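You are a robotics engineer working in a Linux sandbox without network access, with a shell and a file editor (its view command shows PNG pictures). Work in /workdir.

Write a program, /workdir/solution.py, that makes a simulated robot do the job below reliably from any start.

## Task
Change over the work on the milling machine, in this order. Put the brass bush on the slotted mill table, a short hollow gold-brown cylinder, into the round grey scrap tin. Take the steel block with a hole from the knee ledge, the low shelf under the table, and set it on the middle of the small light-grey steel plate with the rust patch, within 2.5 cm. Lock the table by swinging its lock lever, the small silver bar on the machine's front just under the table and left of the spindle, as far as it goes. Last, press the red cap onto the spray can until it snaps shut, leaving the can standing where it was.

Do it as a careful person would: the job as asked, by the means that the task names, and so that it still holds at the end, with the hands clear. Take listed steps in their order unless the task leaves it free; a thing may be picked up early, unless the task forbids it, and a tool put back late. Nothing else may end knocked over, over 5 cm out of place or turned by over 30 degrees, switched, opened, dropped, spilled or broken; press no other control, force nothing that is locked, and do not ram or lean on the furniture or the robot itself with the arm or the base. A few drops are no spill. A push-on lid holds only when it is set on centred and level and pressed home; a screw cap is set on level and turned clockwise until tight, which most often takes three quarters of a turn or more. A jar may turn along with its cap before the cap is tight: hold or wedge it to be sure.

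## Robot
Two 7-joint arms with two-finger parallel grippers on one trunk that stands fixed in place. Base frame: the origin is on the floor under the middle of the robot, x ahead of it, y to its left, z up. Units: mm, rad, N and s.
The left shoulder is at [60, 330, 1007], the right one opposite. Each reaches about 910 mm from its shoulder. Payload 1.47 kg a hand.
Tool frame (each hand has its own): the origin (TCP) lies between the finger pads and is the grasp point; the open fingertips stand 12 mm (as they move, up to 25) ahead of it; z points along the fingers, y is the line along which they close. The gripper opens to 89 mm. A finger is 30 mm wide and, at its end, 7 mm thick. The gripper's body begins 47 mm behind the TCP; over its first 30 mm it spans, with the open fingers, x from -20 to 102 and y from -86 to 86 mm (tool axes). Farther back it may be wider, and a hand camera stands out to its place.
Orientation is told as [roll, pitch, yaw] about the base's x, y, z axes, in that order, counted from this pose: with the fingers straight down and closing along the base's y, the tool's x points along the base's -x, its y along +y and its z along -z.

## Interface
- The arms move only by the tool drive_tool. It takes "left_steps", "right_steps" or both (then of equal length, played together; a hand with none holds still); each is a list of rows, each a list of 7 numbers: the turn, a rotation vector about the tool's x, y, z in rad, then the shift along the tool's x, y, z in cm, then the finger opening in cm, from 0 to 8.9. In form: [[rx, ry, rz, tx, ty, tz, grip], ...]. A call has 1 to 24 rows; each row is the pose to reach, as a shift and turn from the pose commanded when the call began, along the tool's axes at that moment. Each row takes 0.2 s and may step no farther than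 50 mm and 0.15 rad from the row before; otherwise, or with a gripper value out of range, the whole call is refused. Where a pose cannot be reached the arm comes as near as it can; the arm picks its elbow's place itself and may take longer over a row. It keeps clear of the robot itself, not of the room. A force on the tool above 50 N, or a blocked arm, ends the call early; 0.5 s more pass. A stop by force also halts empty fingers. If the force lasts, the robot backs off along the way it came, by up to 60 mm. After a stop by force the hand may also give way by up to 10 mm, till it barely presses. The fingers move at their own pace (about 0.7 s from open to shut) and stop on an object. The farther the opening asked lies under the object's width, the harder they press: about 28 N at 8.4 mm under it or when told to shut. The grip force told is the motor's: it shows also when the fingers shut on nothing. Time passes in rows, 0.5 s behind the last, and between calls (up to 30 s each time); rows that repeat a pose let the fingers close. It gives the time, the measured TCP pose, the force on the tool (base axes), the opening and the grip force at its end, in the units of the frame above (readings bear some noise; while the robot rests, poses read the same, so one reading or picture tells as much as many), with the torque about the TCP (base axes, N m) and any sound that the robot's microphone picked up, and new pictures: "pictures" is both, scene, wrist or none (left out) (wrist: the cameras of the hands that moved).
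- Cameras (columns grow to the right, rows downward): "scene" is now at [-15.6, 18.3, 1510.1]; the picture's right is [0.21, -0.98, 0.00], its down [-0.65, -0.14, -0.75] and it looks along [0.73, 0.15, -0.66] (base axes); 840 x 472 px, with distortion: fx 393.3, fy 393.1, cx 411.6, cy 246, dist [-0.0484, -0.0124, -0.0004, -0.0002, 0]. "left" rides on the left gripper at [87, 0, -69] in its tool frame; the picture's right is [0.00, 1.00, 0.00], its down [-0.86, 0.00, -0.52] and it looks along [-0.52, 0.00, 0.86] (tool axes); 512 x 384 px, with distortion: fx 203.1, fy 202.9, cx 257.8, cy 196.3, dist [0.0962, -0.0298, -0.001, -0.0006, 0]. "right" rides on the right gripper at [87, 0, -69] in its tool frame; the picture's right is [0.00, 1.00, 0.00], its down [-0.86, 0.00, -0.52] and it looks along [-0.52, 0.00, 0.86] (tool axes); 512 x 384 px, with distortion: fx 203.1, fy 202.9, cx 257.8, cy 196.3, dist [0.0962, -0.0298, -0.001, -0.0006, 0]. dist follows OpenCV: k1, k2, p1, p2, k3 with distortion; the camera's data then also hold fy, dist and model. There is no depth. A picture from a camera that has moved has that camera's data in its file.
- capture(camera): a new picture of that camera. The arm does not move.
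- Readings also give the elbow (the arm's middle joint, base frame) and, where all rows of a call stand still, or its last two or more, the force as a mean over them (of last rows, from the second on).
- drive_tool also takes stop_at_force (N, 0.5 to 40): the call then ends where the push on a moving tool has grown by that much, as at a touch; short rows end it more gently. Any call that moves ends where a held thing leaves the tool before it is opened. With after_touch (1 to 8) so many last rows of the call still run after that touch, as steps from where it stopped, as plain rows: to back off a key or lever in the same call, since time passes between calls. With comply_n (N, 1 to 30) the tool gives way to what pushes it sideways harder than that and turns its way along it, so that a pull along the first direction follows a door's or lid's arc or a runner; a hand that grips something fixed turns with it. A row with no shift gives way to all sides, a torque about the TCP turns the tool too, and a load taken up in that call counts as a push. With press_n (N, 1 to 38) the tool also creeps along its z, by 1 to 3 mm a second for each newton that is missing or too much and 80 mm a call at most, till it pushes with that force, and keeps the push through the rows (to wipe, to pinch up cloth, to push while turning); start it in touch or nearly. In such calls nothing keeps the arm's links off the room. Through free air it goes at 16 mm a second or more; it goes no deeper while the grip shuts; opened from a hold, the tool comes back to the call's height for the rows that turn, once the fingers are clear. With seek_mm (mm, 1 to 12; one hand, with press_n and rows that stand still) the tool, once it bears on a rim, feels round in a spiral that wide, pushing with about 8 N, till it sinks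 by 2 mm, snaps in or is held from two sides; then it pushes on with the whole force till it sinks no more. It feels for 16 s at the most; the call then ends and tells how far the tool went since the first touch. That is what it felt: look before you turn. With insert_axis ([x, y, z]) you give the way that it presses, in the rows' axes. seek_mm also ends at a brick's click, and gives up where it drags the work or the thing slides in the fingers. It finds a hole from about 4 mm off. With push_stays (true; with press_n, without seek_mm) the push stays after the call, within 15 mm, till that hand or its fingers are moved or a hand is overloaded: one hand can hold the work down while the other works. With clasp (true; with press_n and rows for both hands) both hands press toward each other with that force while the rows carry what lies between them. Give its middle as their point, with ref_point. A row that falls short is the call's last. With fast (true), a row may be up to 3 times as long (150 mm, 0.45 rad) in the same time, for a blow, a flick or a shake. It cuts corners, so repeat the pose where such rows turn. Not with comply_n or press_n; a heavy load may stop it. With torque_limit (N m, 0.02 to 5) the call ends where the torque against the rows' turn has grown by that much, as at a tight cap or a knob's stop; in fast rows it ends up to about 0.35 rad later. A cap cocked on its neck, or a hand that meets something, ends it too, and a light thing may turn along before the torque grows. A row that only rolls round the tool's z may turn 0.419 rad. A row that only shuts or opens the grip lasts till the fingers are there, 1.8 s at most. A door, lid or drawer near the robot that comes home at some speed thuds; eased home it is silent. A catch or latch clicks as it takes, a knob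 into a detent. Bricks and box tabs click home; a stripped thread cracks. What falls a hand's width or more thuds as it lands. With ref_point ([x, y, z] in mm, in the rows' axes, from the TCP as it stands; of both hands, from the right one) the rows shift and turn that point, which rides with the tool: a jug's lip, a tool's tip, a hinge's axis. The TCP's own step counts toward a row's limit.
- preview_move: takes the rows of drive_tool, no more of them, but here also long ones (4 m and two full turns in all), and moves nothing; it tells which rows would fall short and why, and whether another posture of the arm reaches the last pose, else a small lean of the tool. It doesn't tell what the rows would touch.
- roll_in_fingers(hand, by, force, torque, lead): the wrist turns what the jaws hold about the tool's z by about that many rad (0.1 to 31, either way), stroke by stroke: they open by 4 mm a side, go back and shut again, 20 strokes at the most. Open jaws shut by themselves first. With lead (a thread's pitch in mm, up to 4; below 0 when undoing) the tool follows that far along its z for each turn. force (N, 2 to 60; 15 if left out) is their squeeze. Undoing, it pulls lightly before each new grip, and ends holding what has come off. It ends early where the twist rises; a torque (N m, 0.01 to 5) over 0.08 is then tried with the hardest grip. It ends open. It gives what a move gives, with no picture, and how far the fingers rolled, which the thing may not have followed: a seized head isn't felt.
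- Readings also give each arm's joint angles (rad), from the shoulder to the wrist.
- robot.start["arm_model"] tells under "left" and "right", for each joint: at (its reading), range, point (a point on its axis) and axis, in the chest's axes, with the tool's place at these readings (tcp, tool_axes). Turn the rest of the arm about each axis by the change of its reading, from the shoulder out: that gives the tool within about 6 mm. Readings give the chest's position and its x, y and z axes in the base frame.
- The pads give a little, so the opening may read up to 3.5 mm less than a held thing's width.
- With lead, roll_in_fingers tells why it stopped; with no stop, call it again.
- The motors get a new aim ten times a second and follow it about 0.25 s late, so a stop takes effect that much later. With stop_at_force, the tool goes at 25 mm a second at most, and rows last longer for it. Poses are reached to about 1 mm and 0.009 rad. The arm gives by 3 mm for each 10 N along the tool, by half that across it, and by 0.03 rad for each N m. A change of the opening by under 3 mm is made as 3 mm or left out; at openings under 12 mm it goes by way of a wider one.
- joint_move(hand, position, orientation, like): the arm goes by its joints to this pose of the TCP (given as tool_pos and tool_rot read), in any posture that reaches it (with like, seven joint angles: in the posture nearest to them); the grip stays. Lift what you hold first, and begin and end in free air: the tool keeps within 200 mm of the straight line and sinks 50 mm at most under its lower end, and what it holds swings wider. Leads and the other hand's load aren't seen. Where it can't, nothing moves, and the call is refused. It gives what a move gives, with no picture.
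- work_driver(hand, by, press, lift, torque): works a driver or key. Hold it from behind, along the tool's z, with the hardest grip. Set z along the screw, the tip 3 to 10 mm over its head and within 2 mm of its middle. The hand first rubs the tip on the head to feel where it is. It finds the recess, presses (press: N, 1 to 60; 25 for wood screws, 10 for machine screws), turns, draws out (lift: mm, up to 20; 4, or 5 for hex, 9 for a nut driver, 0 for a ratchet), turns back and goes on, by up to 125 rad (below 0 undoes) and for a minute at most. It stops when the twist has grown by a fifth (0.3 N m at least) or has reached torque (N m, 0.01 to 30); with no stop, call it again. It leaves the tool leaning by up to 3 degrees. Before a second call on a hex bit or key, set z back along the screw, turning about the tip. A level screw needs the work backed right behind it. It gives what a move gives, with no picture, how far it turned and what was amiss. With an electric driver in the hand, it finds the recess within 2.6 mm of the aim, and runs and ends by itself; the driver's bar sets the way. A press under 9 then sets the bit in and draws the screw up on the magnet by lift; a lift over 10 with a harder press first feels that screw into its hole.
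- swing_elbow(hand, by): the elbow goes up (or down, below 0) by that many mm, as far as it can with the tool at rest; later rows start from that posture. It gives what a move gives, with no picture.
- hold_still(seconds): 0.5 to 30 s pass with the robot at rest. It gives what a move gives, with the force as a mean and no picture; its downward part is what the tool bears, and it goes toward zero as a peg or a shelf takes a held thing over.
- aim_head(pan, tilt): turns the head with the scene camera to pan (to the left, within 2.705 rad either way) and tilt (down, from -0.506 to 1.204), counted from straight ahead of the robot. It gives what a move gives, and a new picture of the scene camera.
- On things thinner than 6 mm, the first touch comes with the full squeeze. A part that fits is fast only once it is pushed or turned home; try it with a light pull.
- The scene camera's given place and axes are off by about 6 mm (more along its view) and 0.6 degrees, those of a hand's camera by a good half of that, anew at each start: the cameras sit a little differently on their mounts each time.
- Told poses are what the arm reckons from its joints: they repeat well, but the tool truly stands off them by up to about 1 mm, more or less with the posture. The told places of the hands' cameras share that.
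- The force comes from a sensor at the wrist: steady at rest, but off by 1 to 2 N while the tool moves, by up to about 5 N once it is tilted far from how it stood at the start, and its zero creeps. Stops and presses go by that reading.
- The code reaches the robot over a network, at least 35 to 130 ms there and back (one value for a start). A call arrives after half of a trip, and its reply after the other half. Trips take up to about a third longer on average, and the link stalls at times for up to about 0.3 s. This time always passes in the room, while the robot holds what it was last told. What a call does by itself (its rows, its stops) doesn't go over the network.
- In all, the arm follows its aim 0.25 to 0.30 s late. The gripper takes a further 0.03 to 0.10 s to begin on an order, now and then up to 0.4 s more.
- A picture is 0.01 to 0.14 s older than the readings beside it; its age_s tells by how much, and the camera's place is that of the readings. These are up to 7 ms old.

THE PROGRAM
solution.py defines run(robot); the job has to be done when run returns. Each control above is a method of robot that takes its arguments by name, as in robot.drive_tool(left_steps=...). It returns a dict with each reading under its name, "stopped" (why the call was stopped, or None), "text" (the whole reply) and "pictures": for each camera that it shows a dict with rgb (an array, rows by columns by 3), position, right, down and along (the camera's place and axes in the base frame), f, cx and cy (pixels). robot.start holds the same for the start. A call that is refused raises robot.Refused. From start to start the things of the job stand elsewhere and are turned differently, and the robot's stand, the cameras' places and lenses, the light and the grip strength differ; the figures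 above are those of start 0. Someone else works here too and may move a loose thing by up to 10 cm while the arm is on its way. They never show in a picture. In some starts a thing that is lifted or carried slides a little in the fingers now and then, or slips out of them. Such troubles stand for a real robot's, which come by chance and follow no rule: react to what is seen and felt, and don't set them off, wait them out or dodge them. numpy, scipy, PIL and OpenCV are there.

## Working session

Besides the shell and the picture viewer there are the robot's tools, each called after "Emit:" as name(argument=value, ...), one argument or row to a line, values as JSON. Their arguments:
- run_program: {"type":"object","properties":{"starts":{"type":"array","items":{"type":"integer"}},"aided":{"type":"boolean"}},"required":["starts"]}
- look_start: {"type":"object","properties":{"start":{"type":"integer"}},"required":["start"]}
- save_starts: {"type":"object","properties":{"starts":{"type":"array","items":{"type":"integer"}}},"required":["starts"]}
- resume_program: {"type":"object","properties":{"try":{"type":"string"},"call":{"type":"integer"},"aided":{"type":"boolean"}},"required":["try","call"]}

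Start 0 reads:
clock: 0.0
left_tool_pos: [331.6, 207.6, 1267.1]
left_tool_rot: [0.002, 0.002, -0.002]
left_ft_force: [0.0, 0.0, 0.0]
left_moment: [0.0, 0.0, 0.0]
left_gripper_width: 88.9
left_finger_force: 0.0
left_joint angles: [1.41, -0.489, -0.553, 1.485, -0.284, 2.066, -2.37]
left_elbow: [72.0, 431.0, 1287.0]
right_tool_pos: [303.5, -102.4, 1278.5]
right_tool_rot: [0.0, 0.0, 0.0]
right_ft_force: [0.0, 0.0, 0.0]
right_moment: [0.0, 0.0, 0.0]
right_gripper_width: 88.9
right_finger_force: 0.1
right_joint angles: [0.696, -0.229, 0.042, 1.34, 0.01, 2.03, -2.4]
right_elbow: [47.0, -337.9, 1304.1]
chest position: [0.1, -0.1, 1007.0]
chest axes: [[1.0, -0.0002, 0.0], [0.0002, 1.0, 0.0], [0.0, 0.0, 1.0]]
head pan, tilt: [0.209, 0.726]
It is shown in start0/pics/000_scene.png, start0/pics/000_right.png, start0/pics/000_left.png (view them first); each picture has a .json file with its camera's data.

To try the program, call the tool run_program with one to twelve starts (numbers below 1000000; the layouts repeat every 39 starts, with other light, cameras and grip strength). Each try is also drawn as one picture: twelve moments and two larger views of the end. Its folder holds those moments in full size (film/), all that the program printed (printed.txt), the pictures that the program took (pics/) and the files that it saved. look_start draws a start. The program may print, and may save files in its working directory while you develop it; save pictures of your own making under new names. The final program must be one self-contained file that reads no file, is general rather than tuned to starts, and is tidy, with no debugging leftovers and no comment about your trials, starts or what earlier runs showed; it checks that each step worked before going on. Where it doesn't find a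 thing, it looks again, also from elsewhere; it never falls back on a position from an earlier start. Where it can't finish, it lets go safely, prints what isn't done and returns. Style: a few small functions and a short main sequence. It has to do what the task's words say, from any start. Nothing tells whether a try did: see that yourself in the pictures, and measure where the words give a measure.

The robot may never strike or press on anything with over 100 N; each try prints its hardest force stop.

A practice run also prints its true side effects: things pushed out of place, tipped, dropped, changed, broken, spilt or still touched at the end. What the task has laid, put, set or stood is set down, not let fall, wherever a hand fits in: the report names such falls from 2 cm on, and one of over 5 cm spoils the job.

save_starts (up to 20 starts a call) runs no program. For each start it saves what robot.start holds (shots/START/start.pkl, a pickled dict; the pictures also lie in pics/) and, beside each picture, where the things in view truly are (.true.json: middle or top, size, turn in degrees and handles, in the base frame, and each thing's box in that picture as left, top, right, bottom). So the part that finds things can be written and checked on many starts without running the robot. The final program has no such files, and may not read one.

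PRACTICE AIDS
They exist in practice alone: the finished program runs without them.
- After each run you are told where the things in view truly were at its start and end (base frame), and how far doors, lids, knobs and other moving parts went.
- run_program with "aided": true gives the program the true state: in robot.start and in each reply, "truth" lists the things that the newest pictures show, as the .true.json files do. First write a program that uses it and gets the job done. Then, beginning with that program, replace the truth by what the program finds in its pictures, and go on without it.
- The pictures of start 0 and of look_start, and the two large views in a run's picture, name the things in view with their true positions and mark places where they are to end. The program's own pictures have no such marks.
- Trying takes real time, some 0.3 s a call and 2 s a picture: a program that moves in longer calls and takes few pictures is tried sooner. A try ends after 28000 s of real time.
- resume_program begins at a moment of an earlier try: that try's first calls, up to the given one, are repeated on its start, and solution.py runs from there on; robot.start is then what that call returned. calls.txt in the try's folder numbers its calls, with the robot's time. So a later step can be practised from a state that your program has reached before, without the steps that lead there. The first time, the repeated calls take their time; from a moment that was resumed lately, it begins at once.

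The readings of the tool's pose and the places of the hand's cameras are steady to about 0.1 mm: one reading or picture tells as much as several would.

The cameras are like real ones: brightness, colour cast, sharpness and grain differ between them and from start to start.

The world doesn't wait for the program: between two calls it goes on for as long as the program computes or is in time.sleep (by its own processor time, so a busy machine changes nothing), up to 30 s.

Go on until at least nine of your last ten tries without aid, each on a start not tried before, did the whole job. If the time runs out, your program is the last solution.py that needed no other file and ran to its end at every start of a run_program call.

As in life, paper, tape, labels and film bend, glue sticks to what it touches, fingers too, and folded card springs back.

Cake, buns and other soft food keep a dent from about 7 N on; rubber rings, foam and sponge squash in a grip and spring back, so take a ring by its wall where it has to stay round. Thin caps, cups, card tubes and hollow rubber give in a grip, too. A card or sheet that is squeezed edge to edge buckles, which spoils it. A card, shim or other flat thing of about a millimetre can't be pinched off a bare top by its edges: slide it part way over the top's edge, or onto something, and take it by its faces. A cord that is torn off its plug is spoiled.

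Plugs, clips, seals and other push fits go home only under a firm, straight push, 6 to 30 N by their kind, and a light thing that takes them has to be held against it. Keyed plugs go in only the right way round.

```bash
cd /workdir; ls -laR . | head -50; cat start0/pics/*.json; python3 -c "import sys, numpy, scipy, cv2; print(sys.version, numpy.__version__, scipy.__version__, cv2.__version__)"; nproc; free -g
```

```text
.:
total 16
drwxr-xr-x  4 agent agent 4096 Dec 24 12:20 .
drwxr-xr-x 22 root  root  4096 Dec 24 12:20 ..
drwxr-xr-x  2 agent agent 4096 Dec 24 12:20 pics
drwxr-xr-x  3 agent agent 4096 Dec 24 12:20 start0

./pics:
total 8
drwxr-xr-x 2 agent agent 4096 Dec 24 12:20 .
drwxr-xr-x 4 agent agent 4096 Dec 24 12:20 ..

./start0:
total 12
drwxr-xr-x 3 agent agent 4096 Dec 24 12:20 .
drwxr-xr-x 4 agent agent 4096 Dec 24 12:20 ..
drwxr-xr-x 2 agent agent 4096 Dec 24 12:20 pics

./start0/pics:
total 1116
drwxr-xr-x 2 agent agent   4096 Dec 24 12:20 .
drwxr-xr-x 3 agent agent   4096 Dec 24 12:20 ..
-rw-r--r-- 1 agent agent    273 Jan  1  1970 000_left.json
-rw-r--r-- 1 agent agent 295188 Jan  1  1970 000_left.png
-rw-r--r-- 1 agent agent    274 Jan  1  1970 000_right.json
-rw-r--r-- 1 agent agent 305780 Jan  1  1970 000_right.png
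-rw-r--r-- 1 agent agent    275 Jan  1  1970 000_scene.json
-rw-r--r-- 1 agent agent 514418 Jan  1  1970 000_scene.png
{"position": [244.7, 207.1, 1337.3], "right": [0.0038, 1.0, 0.0003], "down": [0.8561, -0.0034, 0.5168], "along": [0.5168, -0.0017, -0.8561], "f": 203.1, "cx": 257.8, "cy": 196.3, "fy": 202.9, "dist": [0.0962, -0.0298, -0.001, -0.0006, 0], "model": "radial", "age_s": 0.071}{"position": [217.2, -101.8, 1347.6], "right": [0.0016, 1.0, -0.002], "down": [0.8554, -0.0004, 0.5179], "along": [0.5179, -0.0025, -0.8554], "f": 203.1, "cx": 257.8, "cy": 196.3, "fy": 202.9, "dist": [0.0962, -0.0298, -0.001, -0.0006, 0], "model": "radial", "age_s": 0.083}{"position": [-15.6, 18.3, 1510.1], "right": [0.207, -0.9783, 0.0], "down": [-0.6489, -0.1373, -0.7484], "along": [0.7321, 0.1549, -0.6633], "f": 393.3, "cx": 411.6, "cy": 246.0, "fy": 393.1, "dist": [-0.0484, -0.0124, -0.0004, -0.0002, 0], "model": "radial", "age_s": 0.085}3.13.15 (main, Aug  5 2026, 12:25:43) [GCC 15.3.0] 2.3.5 1.16.1 4.12.0
2
               total        used        free      shared  buff/cache   available
Mem:               3           0           3           0           0           3
Swap:              0           0           0
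```

View /workdir/start0/pics/000_scene.png

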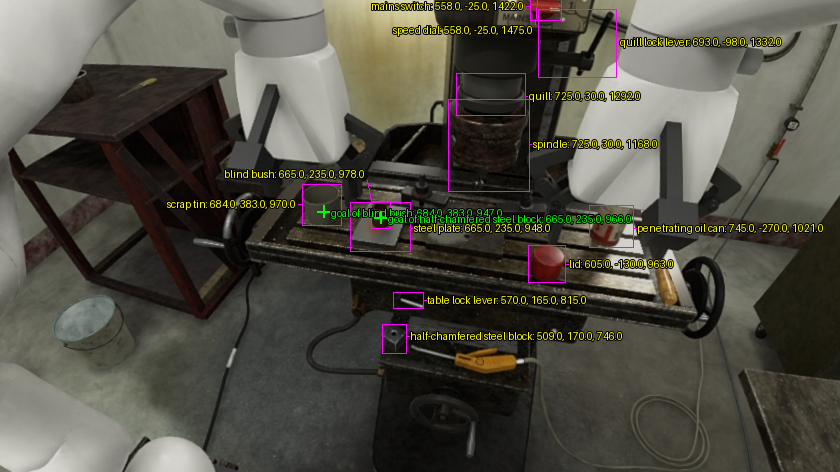

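View /workdir/start0/pics/000_left.png

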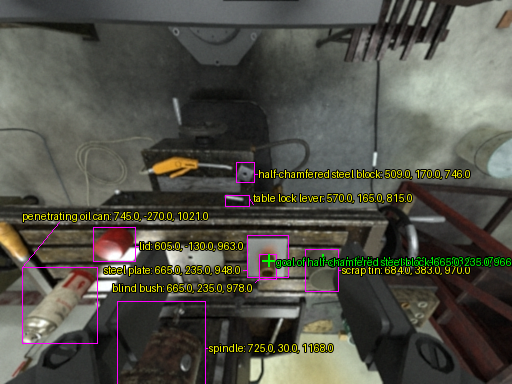

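View /workdir/start0/pics/000_right.png

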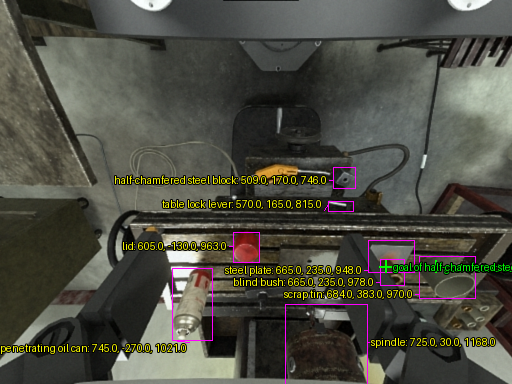

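Emit:
save_starts(
  starts=[0,1,2,3,4,5,6,7,8,9,10,11,12,13,14,15,16,17,18,19],
)

```text
shots/0: start.pkl, pics/000_scene.true.json, pics/000_right.true.json, pics/000_left.true.json
shots/1: start.pkl, pics/000_scene.true.json, pics/000_right.true.json, pics/000_left.true.json
shots/2: start.pkl, pics/000_scene.true.json, pics/000_right.true.json, pics/000_left.true.json
shots/3: start.pkl, pics/000_scene.true.json, pics/000_right.true.json, pics/000_left.true.json
shots/4: start.pkl, pics/000_scene.true.json, pics/000_right.true.json, pics/000_left.true.json
shots/5: start.pkl, pics/000_scene.true.json, pics/000_right.true.json, pics/000_left.true.json
shots/6: start.pkl, pics/000_scene.true.json, pics/000_right.true.json, pics/000_left.true.json
shots/7: start.pkl, pics/000_scene.true.json, pics/000_right.true.json, pics/000_left.true.json
shots/8: start.pkl, pics/000_scene.true.json, pics/000_right.true.json, pics/000_left.true.json
shots/9: start.pkl, pics/000_scene.true.json, pics/000_right.true.json, pics/000_left.true.json
shots/10: start.pkl, pics/000_scene.true.json, pics/000_right.true.json, pics/000_left.true.json
shots/11: start.pkl, pics/000_scene.true.json, pics/000_right.true.json, pics/000_left.true.json
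shots/12: start.pkl, pics/000_scene.true.json, pics/000_right.true.json, pics/000_left.true.json
shots/13: start.pkl, pics/000_scene.true.json, pics/000_right.true.json, pics/000_left.true.json
shots/14: start.pkl, pics/000_scene.true.json, pics/000_right.true.json, pics/000_left.true.json
shots/15: start.pkl, pics/000_scene.true.json, pics/000_right.true.json, pics/000_left.true.json
shots/16: start.pkl, pics/000_scene.true.json, pics/000_right.true.json, pics/000_left.true.json
shots/17: start.pkl, pics/000_scene.true.json, pics/000_right.true.json, pics/000_left.true.json
shots/18: start.pkl, pics/000_scene.true.json, pics/000_right.true.json, pics/000_left.true.json
shots/19: start.pkl, pics/000_scene.true.json, pics/000_right.true.json, pics/000_left.true.json
```

Emit:
save_starts(
  starts=[20,21,22,23,24,25,26,27,28,29,30,31,32,33,34,35,36,37,38,39],
)

```text
shots/20: start.pkl, pics/000_scene.true.json, pics/000_right.true.json, pics/000_left.true.json
shots/21: start.pkl, pics/000_scene.true.json, pics/000_right.true.json, pics/000_left.true.json
shots/22: start.pkl, pics/000_scene.true.json, pics/000_right.true.json, pics/000_left.true.json
shots/23: start.pkl, pics/000_scene.true.json, pics/000_right.true.json, pics/000_left.true.json
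shots/24: start.pkl, pics/000_scene.true.json, pics/000_right.true.json, pics/000_left.true.json
shots/25: start.pkl, pics/000_scene.true.json, pics/000_right.true.json, pics/000_left.true.json
shots/26: start.pkl, pics/000_scene.true.json, pics/000_right.true.json, pics/000_left.true.json
shots/27: start.pkl, pics/000_scene.true.json, pics/000_right.true.json, pics/000_left.true.json
shots/28: start.pkl, pics/000_scene.true.json, pics/000_right.true.json, pics/000_left.true.json
shots/29: start.pkl, pics/000_scene.true.json, pics/000_right.true.json, pics/000_left.true.json
shots/30: start.pkl, pics/000_scene.true.json, pics/000_right.true.json, pics/000_left.true.json
shots/31: start.pkl, pics/000_scene.true.json, pics/000_right.true.json, pics/000_left.true.json
shots/32: start.pkl, pics/000_scene.true.json, pics/000_right.true.json, pics/000_left.true.json
shots/33: start.pkl, pics/000_scene.true.json, pics/000_right.true.json, pics/000_left.true.json
shots/34: start.pkl, pics/000_scene.true.json, pics/000_right.true.json, pics/000_left.true.json
shots/35: start.pkl, pics/000_scene.true.json, pics/000_right.true.json, pics/000_left.true.json
shots/36: start.pkl, pics/000_scene.true.json, pics/000_right.true.json, pics/000_left.true.json
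shots/37: start.pkl, pics/000_scene.true.json, pics/000_right.true.json, pics/000_left.true.json
shots/38: start.pkl, pics/000_scene.true.json, pics/000_right.true.json, pics/000_left.true.json
shots/39: start.pkl, pics/000_scene.true.json, pics/000_right.true.json, pics/000_left.true.json
```

```bash
cd /workdir; ls -R shots/0; cat shots/0/pics/000_scene.true.json; python3 -c "
import pickle
s=pickle.load(open('shots/0/start.pkl','rb'))
for k,v in s.items():
    if k=='pictures':
        for c,p in v.items(): print(c,{a:(b if a!='rgb' else b.shape) for a,b in p.items()})
    else: print(k,':',v)
"
```

```text
shots/0:
pics
start.pkl

shots/0/pics:
000_left.json
000_left.png
000_left.true.json
000_right.json
000_right.png
000_right.true.json
000_scene.json
000_scene.png
000_scene.true.json
{"time_s": 0.0, "things": [{"name": "blind bush", "centre": [665.0, 235.0, 978.0], "size": [42.0, 42.0, 45.0], "yaw": -90.0, "tilt": 0, "foot_top_z": [956.0, 1001.0], "box": [371, 201, 390, 228]}, {"name": "scrap tin", "centre": [684.0, 383.0, 970.0], "size": [86.0, 84.0, 60.0], "yaw": -37.0, "tilt": 0, "foot_top_z": [940.0, 1000.0], "box": [302, 184, 341, 225]}, {"name": "half-chamfered steel block", "centre": [509.0, 170.0, 746.0], "size": [42.0, 42.0, 36.0], "yaw": -115.0, "tilt": 0, "foot_top_z": [728.0, 764.0], "box": [382, 324, 406, 353]}, {"name": "steel plate", "centre": [665.0, 235.0, 948.0], "size": [100.0, 140.0, 16.0], "yaw": -90.0, "tilt": 0, "foot_top_z": [940.0, 956.0], "box": [350, 202, 410, 251]}, {"name": "table lock lever", "centre": [570.0, 165.0, 815.0], "handles": [[561.0, 130.0, 815.0]], "moves": "turns", "axis": [1.0, 0.0, 0.0], "pivot": [570.0, 175.0, 815.0], "now": 0.0, "shut_open": [0.0, 70.0], "box": [393, 292, 423, 308]}, {"name": "penetrating oil can", "centre":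 [745.0, -270.0, 1021.0], "size": [66.0, 66.0, 162.0], "yaw": -165.0, "tilt": 0, "foot_top_z": [940.0, 1101.0], "box": [589, 205, 633, 247]}, {"name": "mains switch", "centre": [558.0, -25.0, 1422.0], "handles": [[551.0, -25.0, 1422.0]], "moves": "turns", "axis": [1.0, 0.0, 0.0], "pivot": [565.0, -25.0, 1422.0], "now": 90.0, "shut_open": [0.0, 90.0], "box": [530, -10, 561, 20]}, {"name": "speed dial", "centre": [558.0, -25.0, 1475.0], "handles": [[551.0, -25.0, 1475.0]], "moves": "turns", "axis": [1.0, 0.0, 0.0], "pivot": [565.0, -25.0, 1475.0], "now": 0.0, "shut_open": [-50.0, 50.0], "box": [539, -49, 569, -24]}, {"name": "quill lock lever", "centre": [693.0, -98.0, 1332.0], "handles": [[635.0, -117.0, 1390.0]], "moves": "turns", "axis": [0.0, -1.0, 0.0], "pivot": [700.0, -115.0, 1325.0], "now": 0.0, "shut_open": [0.0, 80.0], "box": [538, 9, 616, 77]}, {"name": "quill", "centre": [725.0, 30.0, 1292.0], "moves": "slides", "axis": [0.0, 0.0, -1.0], "now": -0.0, "shut_open": [0.0, 60.0], "box": [456, 73, 525, 115]}, {"name": "lid", "centre": [605.0, -130.0, 963.0], "size": [66.0, 66.0, 46.0], "yaw": -90.0, "tilt": 0, "foot_top_z": [940.0, 985.0], "box": [528, 245, 565, 282]}, {"name": "spindle", "centre": [725.0, 30.0, 1168.0], "moves": "turns", "axis": [0.0, 0.0, -1.0], "pivot": [725.0, 30.0, 1170.0], "now": 0.0, "shut_open": [0.0, 360.0], "box": [448, 99, 529, 191]}]}stopped : None
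text : clock: 0.0
left_tool_pos: [331.6, 207.6, 1267.1]
left_tool_rot: [0.002, 0.002, -0.002]
left_ft_force: [0.0, 0.0, 0.0]
left_moment: [0.0, 0.0, 0.0]
left_gripper_width: 88.9
left_finger_force: 0.0
left_joint angles: [1.41, -0.489, -0.553, 1.485, -0.284, 2.066, -2.37]
left_elbow: [72.0, 431.0, 1287.0]
right_tool_pos: [303.5, -102.4, 1278.5]
right_tool_rot: [0.0, 0.0, 0.0]
right_ft_force: [0.0, 0.0, 0.0]
right_moment: [0.0, 0.0, 0.0]
right_gripper_width: 88.9
right_finger_force: 0.1
right_joint angles: [0.696, -0.229, 0.042, 1.34, 0.01, 2.03, -2.4]
right_elbow: [47.0, -337.9, 1304.1]
chest position: [0.1, -0.1, 1007.0]
chest axes: [[1.0, -0.0002, 0.0], [0.0002, 1.0, 0.0], [0.0, 0.0, 1.0]]
head pan, tilt: [0.209, 0.726]
clock : 0.0
left_tool_pos : [331.6, 207.6, 1267.1]
left_tool_rot : [0.002, 0.002, -0.002]
left_ft_force : [0.0, 0.0, 0.0]
left_moment : [0.0, 0.0, 0.0]
left_gripper_width : 88.9
left_finger_force : 0.0
left_joint angles : [1.41, -0.489, -0.553, 1.485, -0.284, 2.066, -2.37]
left_elbow : [72.0, 431.0, 1287.0]
right_tool_pos : [303.5, -102.4, 1278.5]
right_tool_rot : [0.0, 0.0, 0.0]
right_ft_force : [0.0, 0.0, 0.0]
right_moment : [0.0, 0.0, 0.0]
right_gripper_width : 88.9
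right_finger_force : 0.1
right_joint angles : [0.696, -0.229, 0.042, 1.34, 0.01, 2.03, -2.4]
right_elbow : [47.0, -337.9, 1304.1]
chest position : [0.1, -0.1, 1007.0]
chest axes : [[1.0, -0.0002, 0.0], [0.0002, 1.0, 0.0], [0.0, 0.0, 1.0]]
head pan, tilt : [0.209, 0.726]
scene {'position': array([ -15.6,   18.3, 1510.1]), 'right': array([ 0.207 , -0.9783,  0.    ]), 'down': array([-0.6489, -0.1373, -0.7484]), 'along': array([ 0.7321,  0.1549, -0.6633]), 'f': 393.3, 'cx': 411.6, 'cy': 246.0, 'fy': 393.1, 'dist': array([-0.0484, -0.0124, -0.0004, -0.0002,  0.    ]), 'model': 'radial', 'age_s': 0.085, 'rgb': (472, 840, 3)}
right {'position': array([ 217.2, -101.8, 1347.6]), 'right': array([ 0.0016,  1.    , -0.002 ]), 'down': array([ 8.554e-01, -4.000e-04,  5.179e-01]), 'along': array([ 0.5179, -0.0025, -0.8554]), 'f': 203.1, 'cx': 257.8, 'cy': 196.3, 'fy': 202.9, 'dist': array([ 0.0962, -0.0298, -0.001 , -0.0006,  0.    ]), 'model': 'radial', 'age_s': 0.083, 'rgb': (384, 512, 3)}
left {'position': array([ 244.7,  207.1, 1337.3]), 'right': array([3.8e-03, 1.0e+00, 3.0e-04]), 'down': array([ 0.8561, -0.0034,  0.5168]), 'along': array([ 0.5168, -0.0017, -0.8561]), 'f': 203.1, 'cx': 257.8, 'cy': 196.3, 'fy': 202.9, 'dist': array([ 0.0962, -0.0298, -0.001 , -0.0006,  0.    ]), 'model': 'radial', 'age_s': 0.071, 'rgb': (384, 512, 3)}
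arm_model : {'left': {'at': [1.41005, -0.48799, -0.55309, 1.48475, -0.28379, 2.06612, -2.37016], 'range': [[-3.05433, 3.05433], [-2.02458, 2.05949], [-3.05433, 3.05433], [-0.05236, 3.15905], [-3.05433, 3.05433], [-1.65806, 3.10669], [-3.05433, 3.05433]], 'point': [[60.0, 330.0, 0.0], [60.0, 330.0, 0.0], [38.0, 465.6, 258.8], [71.6, 431.1, 279.7], [277.3, 260.3, 507.4], [277.3, 260.3, 507.4], [331.5, 207.4, 410.2]], 'axis': [[0.0, 0.0, -1.0], [0.9871, 0.16, 0.0], [0.075, -0.4628, -0.8833], [0.7657, 0.5942, -0.2463], [-0.63, 0.6157, -0.4734], [0.6988, 0.7154, 0.0004], [0.0012, -0.0018, 1.0]], 'slides': [False, False, False, False, False, False, False], 'tcp': [331.3, 207.7, 260.5], 'tool_axes': [[-1.0, 0.0023, 0.0013], [0.0023, 1.0, 0.0018], [-0.0012, 0.0018, -1.0]]}, 'right': {'at': [0.69621, -0.22864, 0.04136, 1.34024, 0.01012, 2.02982, -2.40035], 'range': [[-3.05433, 3.05433], [-2.02458, 2.05949], [-3.05433, 3.05433], [-0.05236, 3.15905], [-3.05433, 3.05433], [-1.65806, 3.10669], [-3.05433, 3.05433]], 'point': [[60.0, -330.0, 0.0], [60.0, -330.0, 0.0], [9.0, -372.6, 285.4], [46.9, -338.2, 297.3], [247.5, -153.5, 518.5], [247.5, -153.5, 518.5], [303.6, -102.2, 421.5]], 'axis': [[0.0, 0.0, 1.0], [-0.6413, 0.7673, 0.0], [-0.1739, -0.1454, 0.974], [-0.6717, 0.7408, -0.0094], [0.6614, 0.6052, 0.4431], [-0.675, 0.7378, -0.0003], [0.0002, -0.0003, -1.0]], 'slides': [False, False, False, False, False, False, False], 'tcp': [303.6, -102.2, 271.7], 'tool_axes': [[-1.0, 0.0003, -0.0002], [0.0003, 1.0, -0.0003], [0.0002, -0.0003, -1.0]]}}
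```

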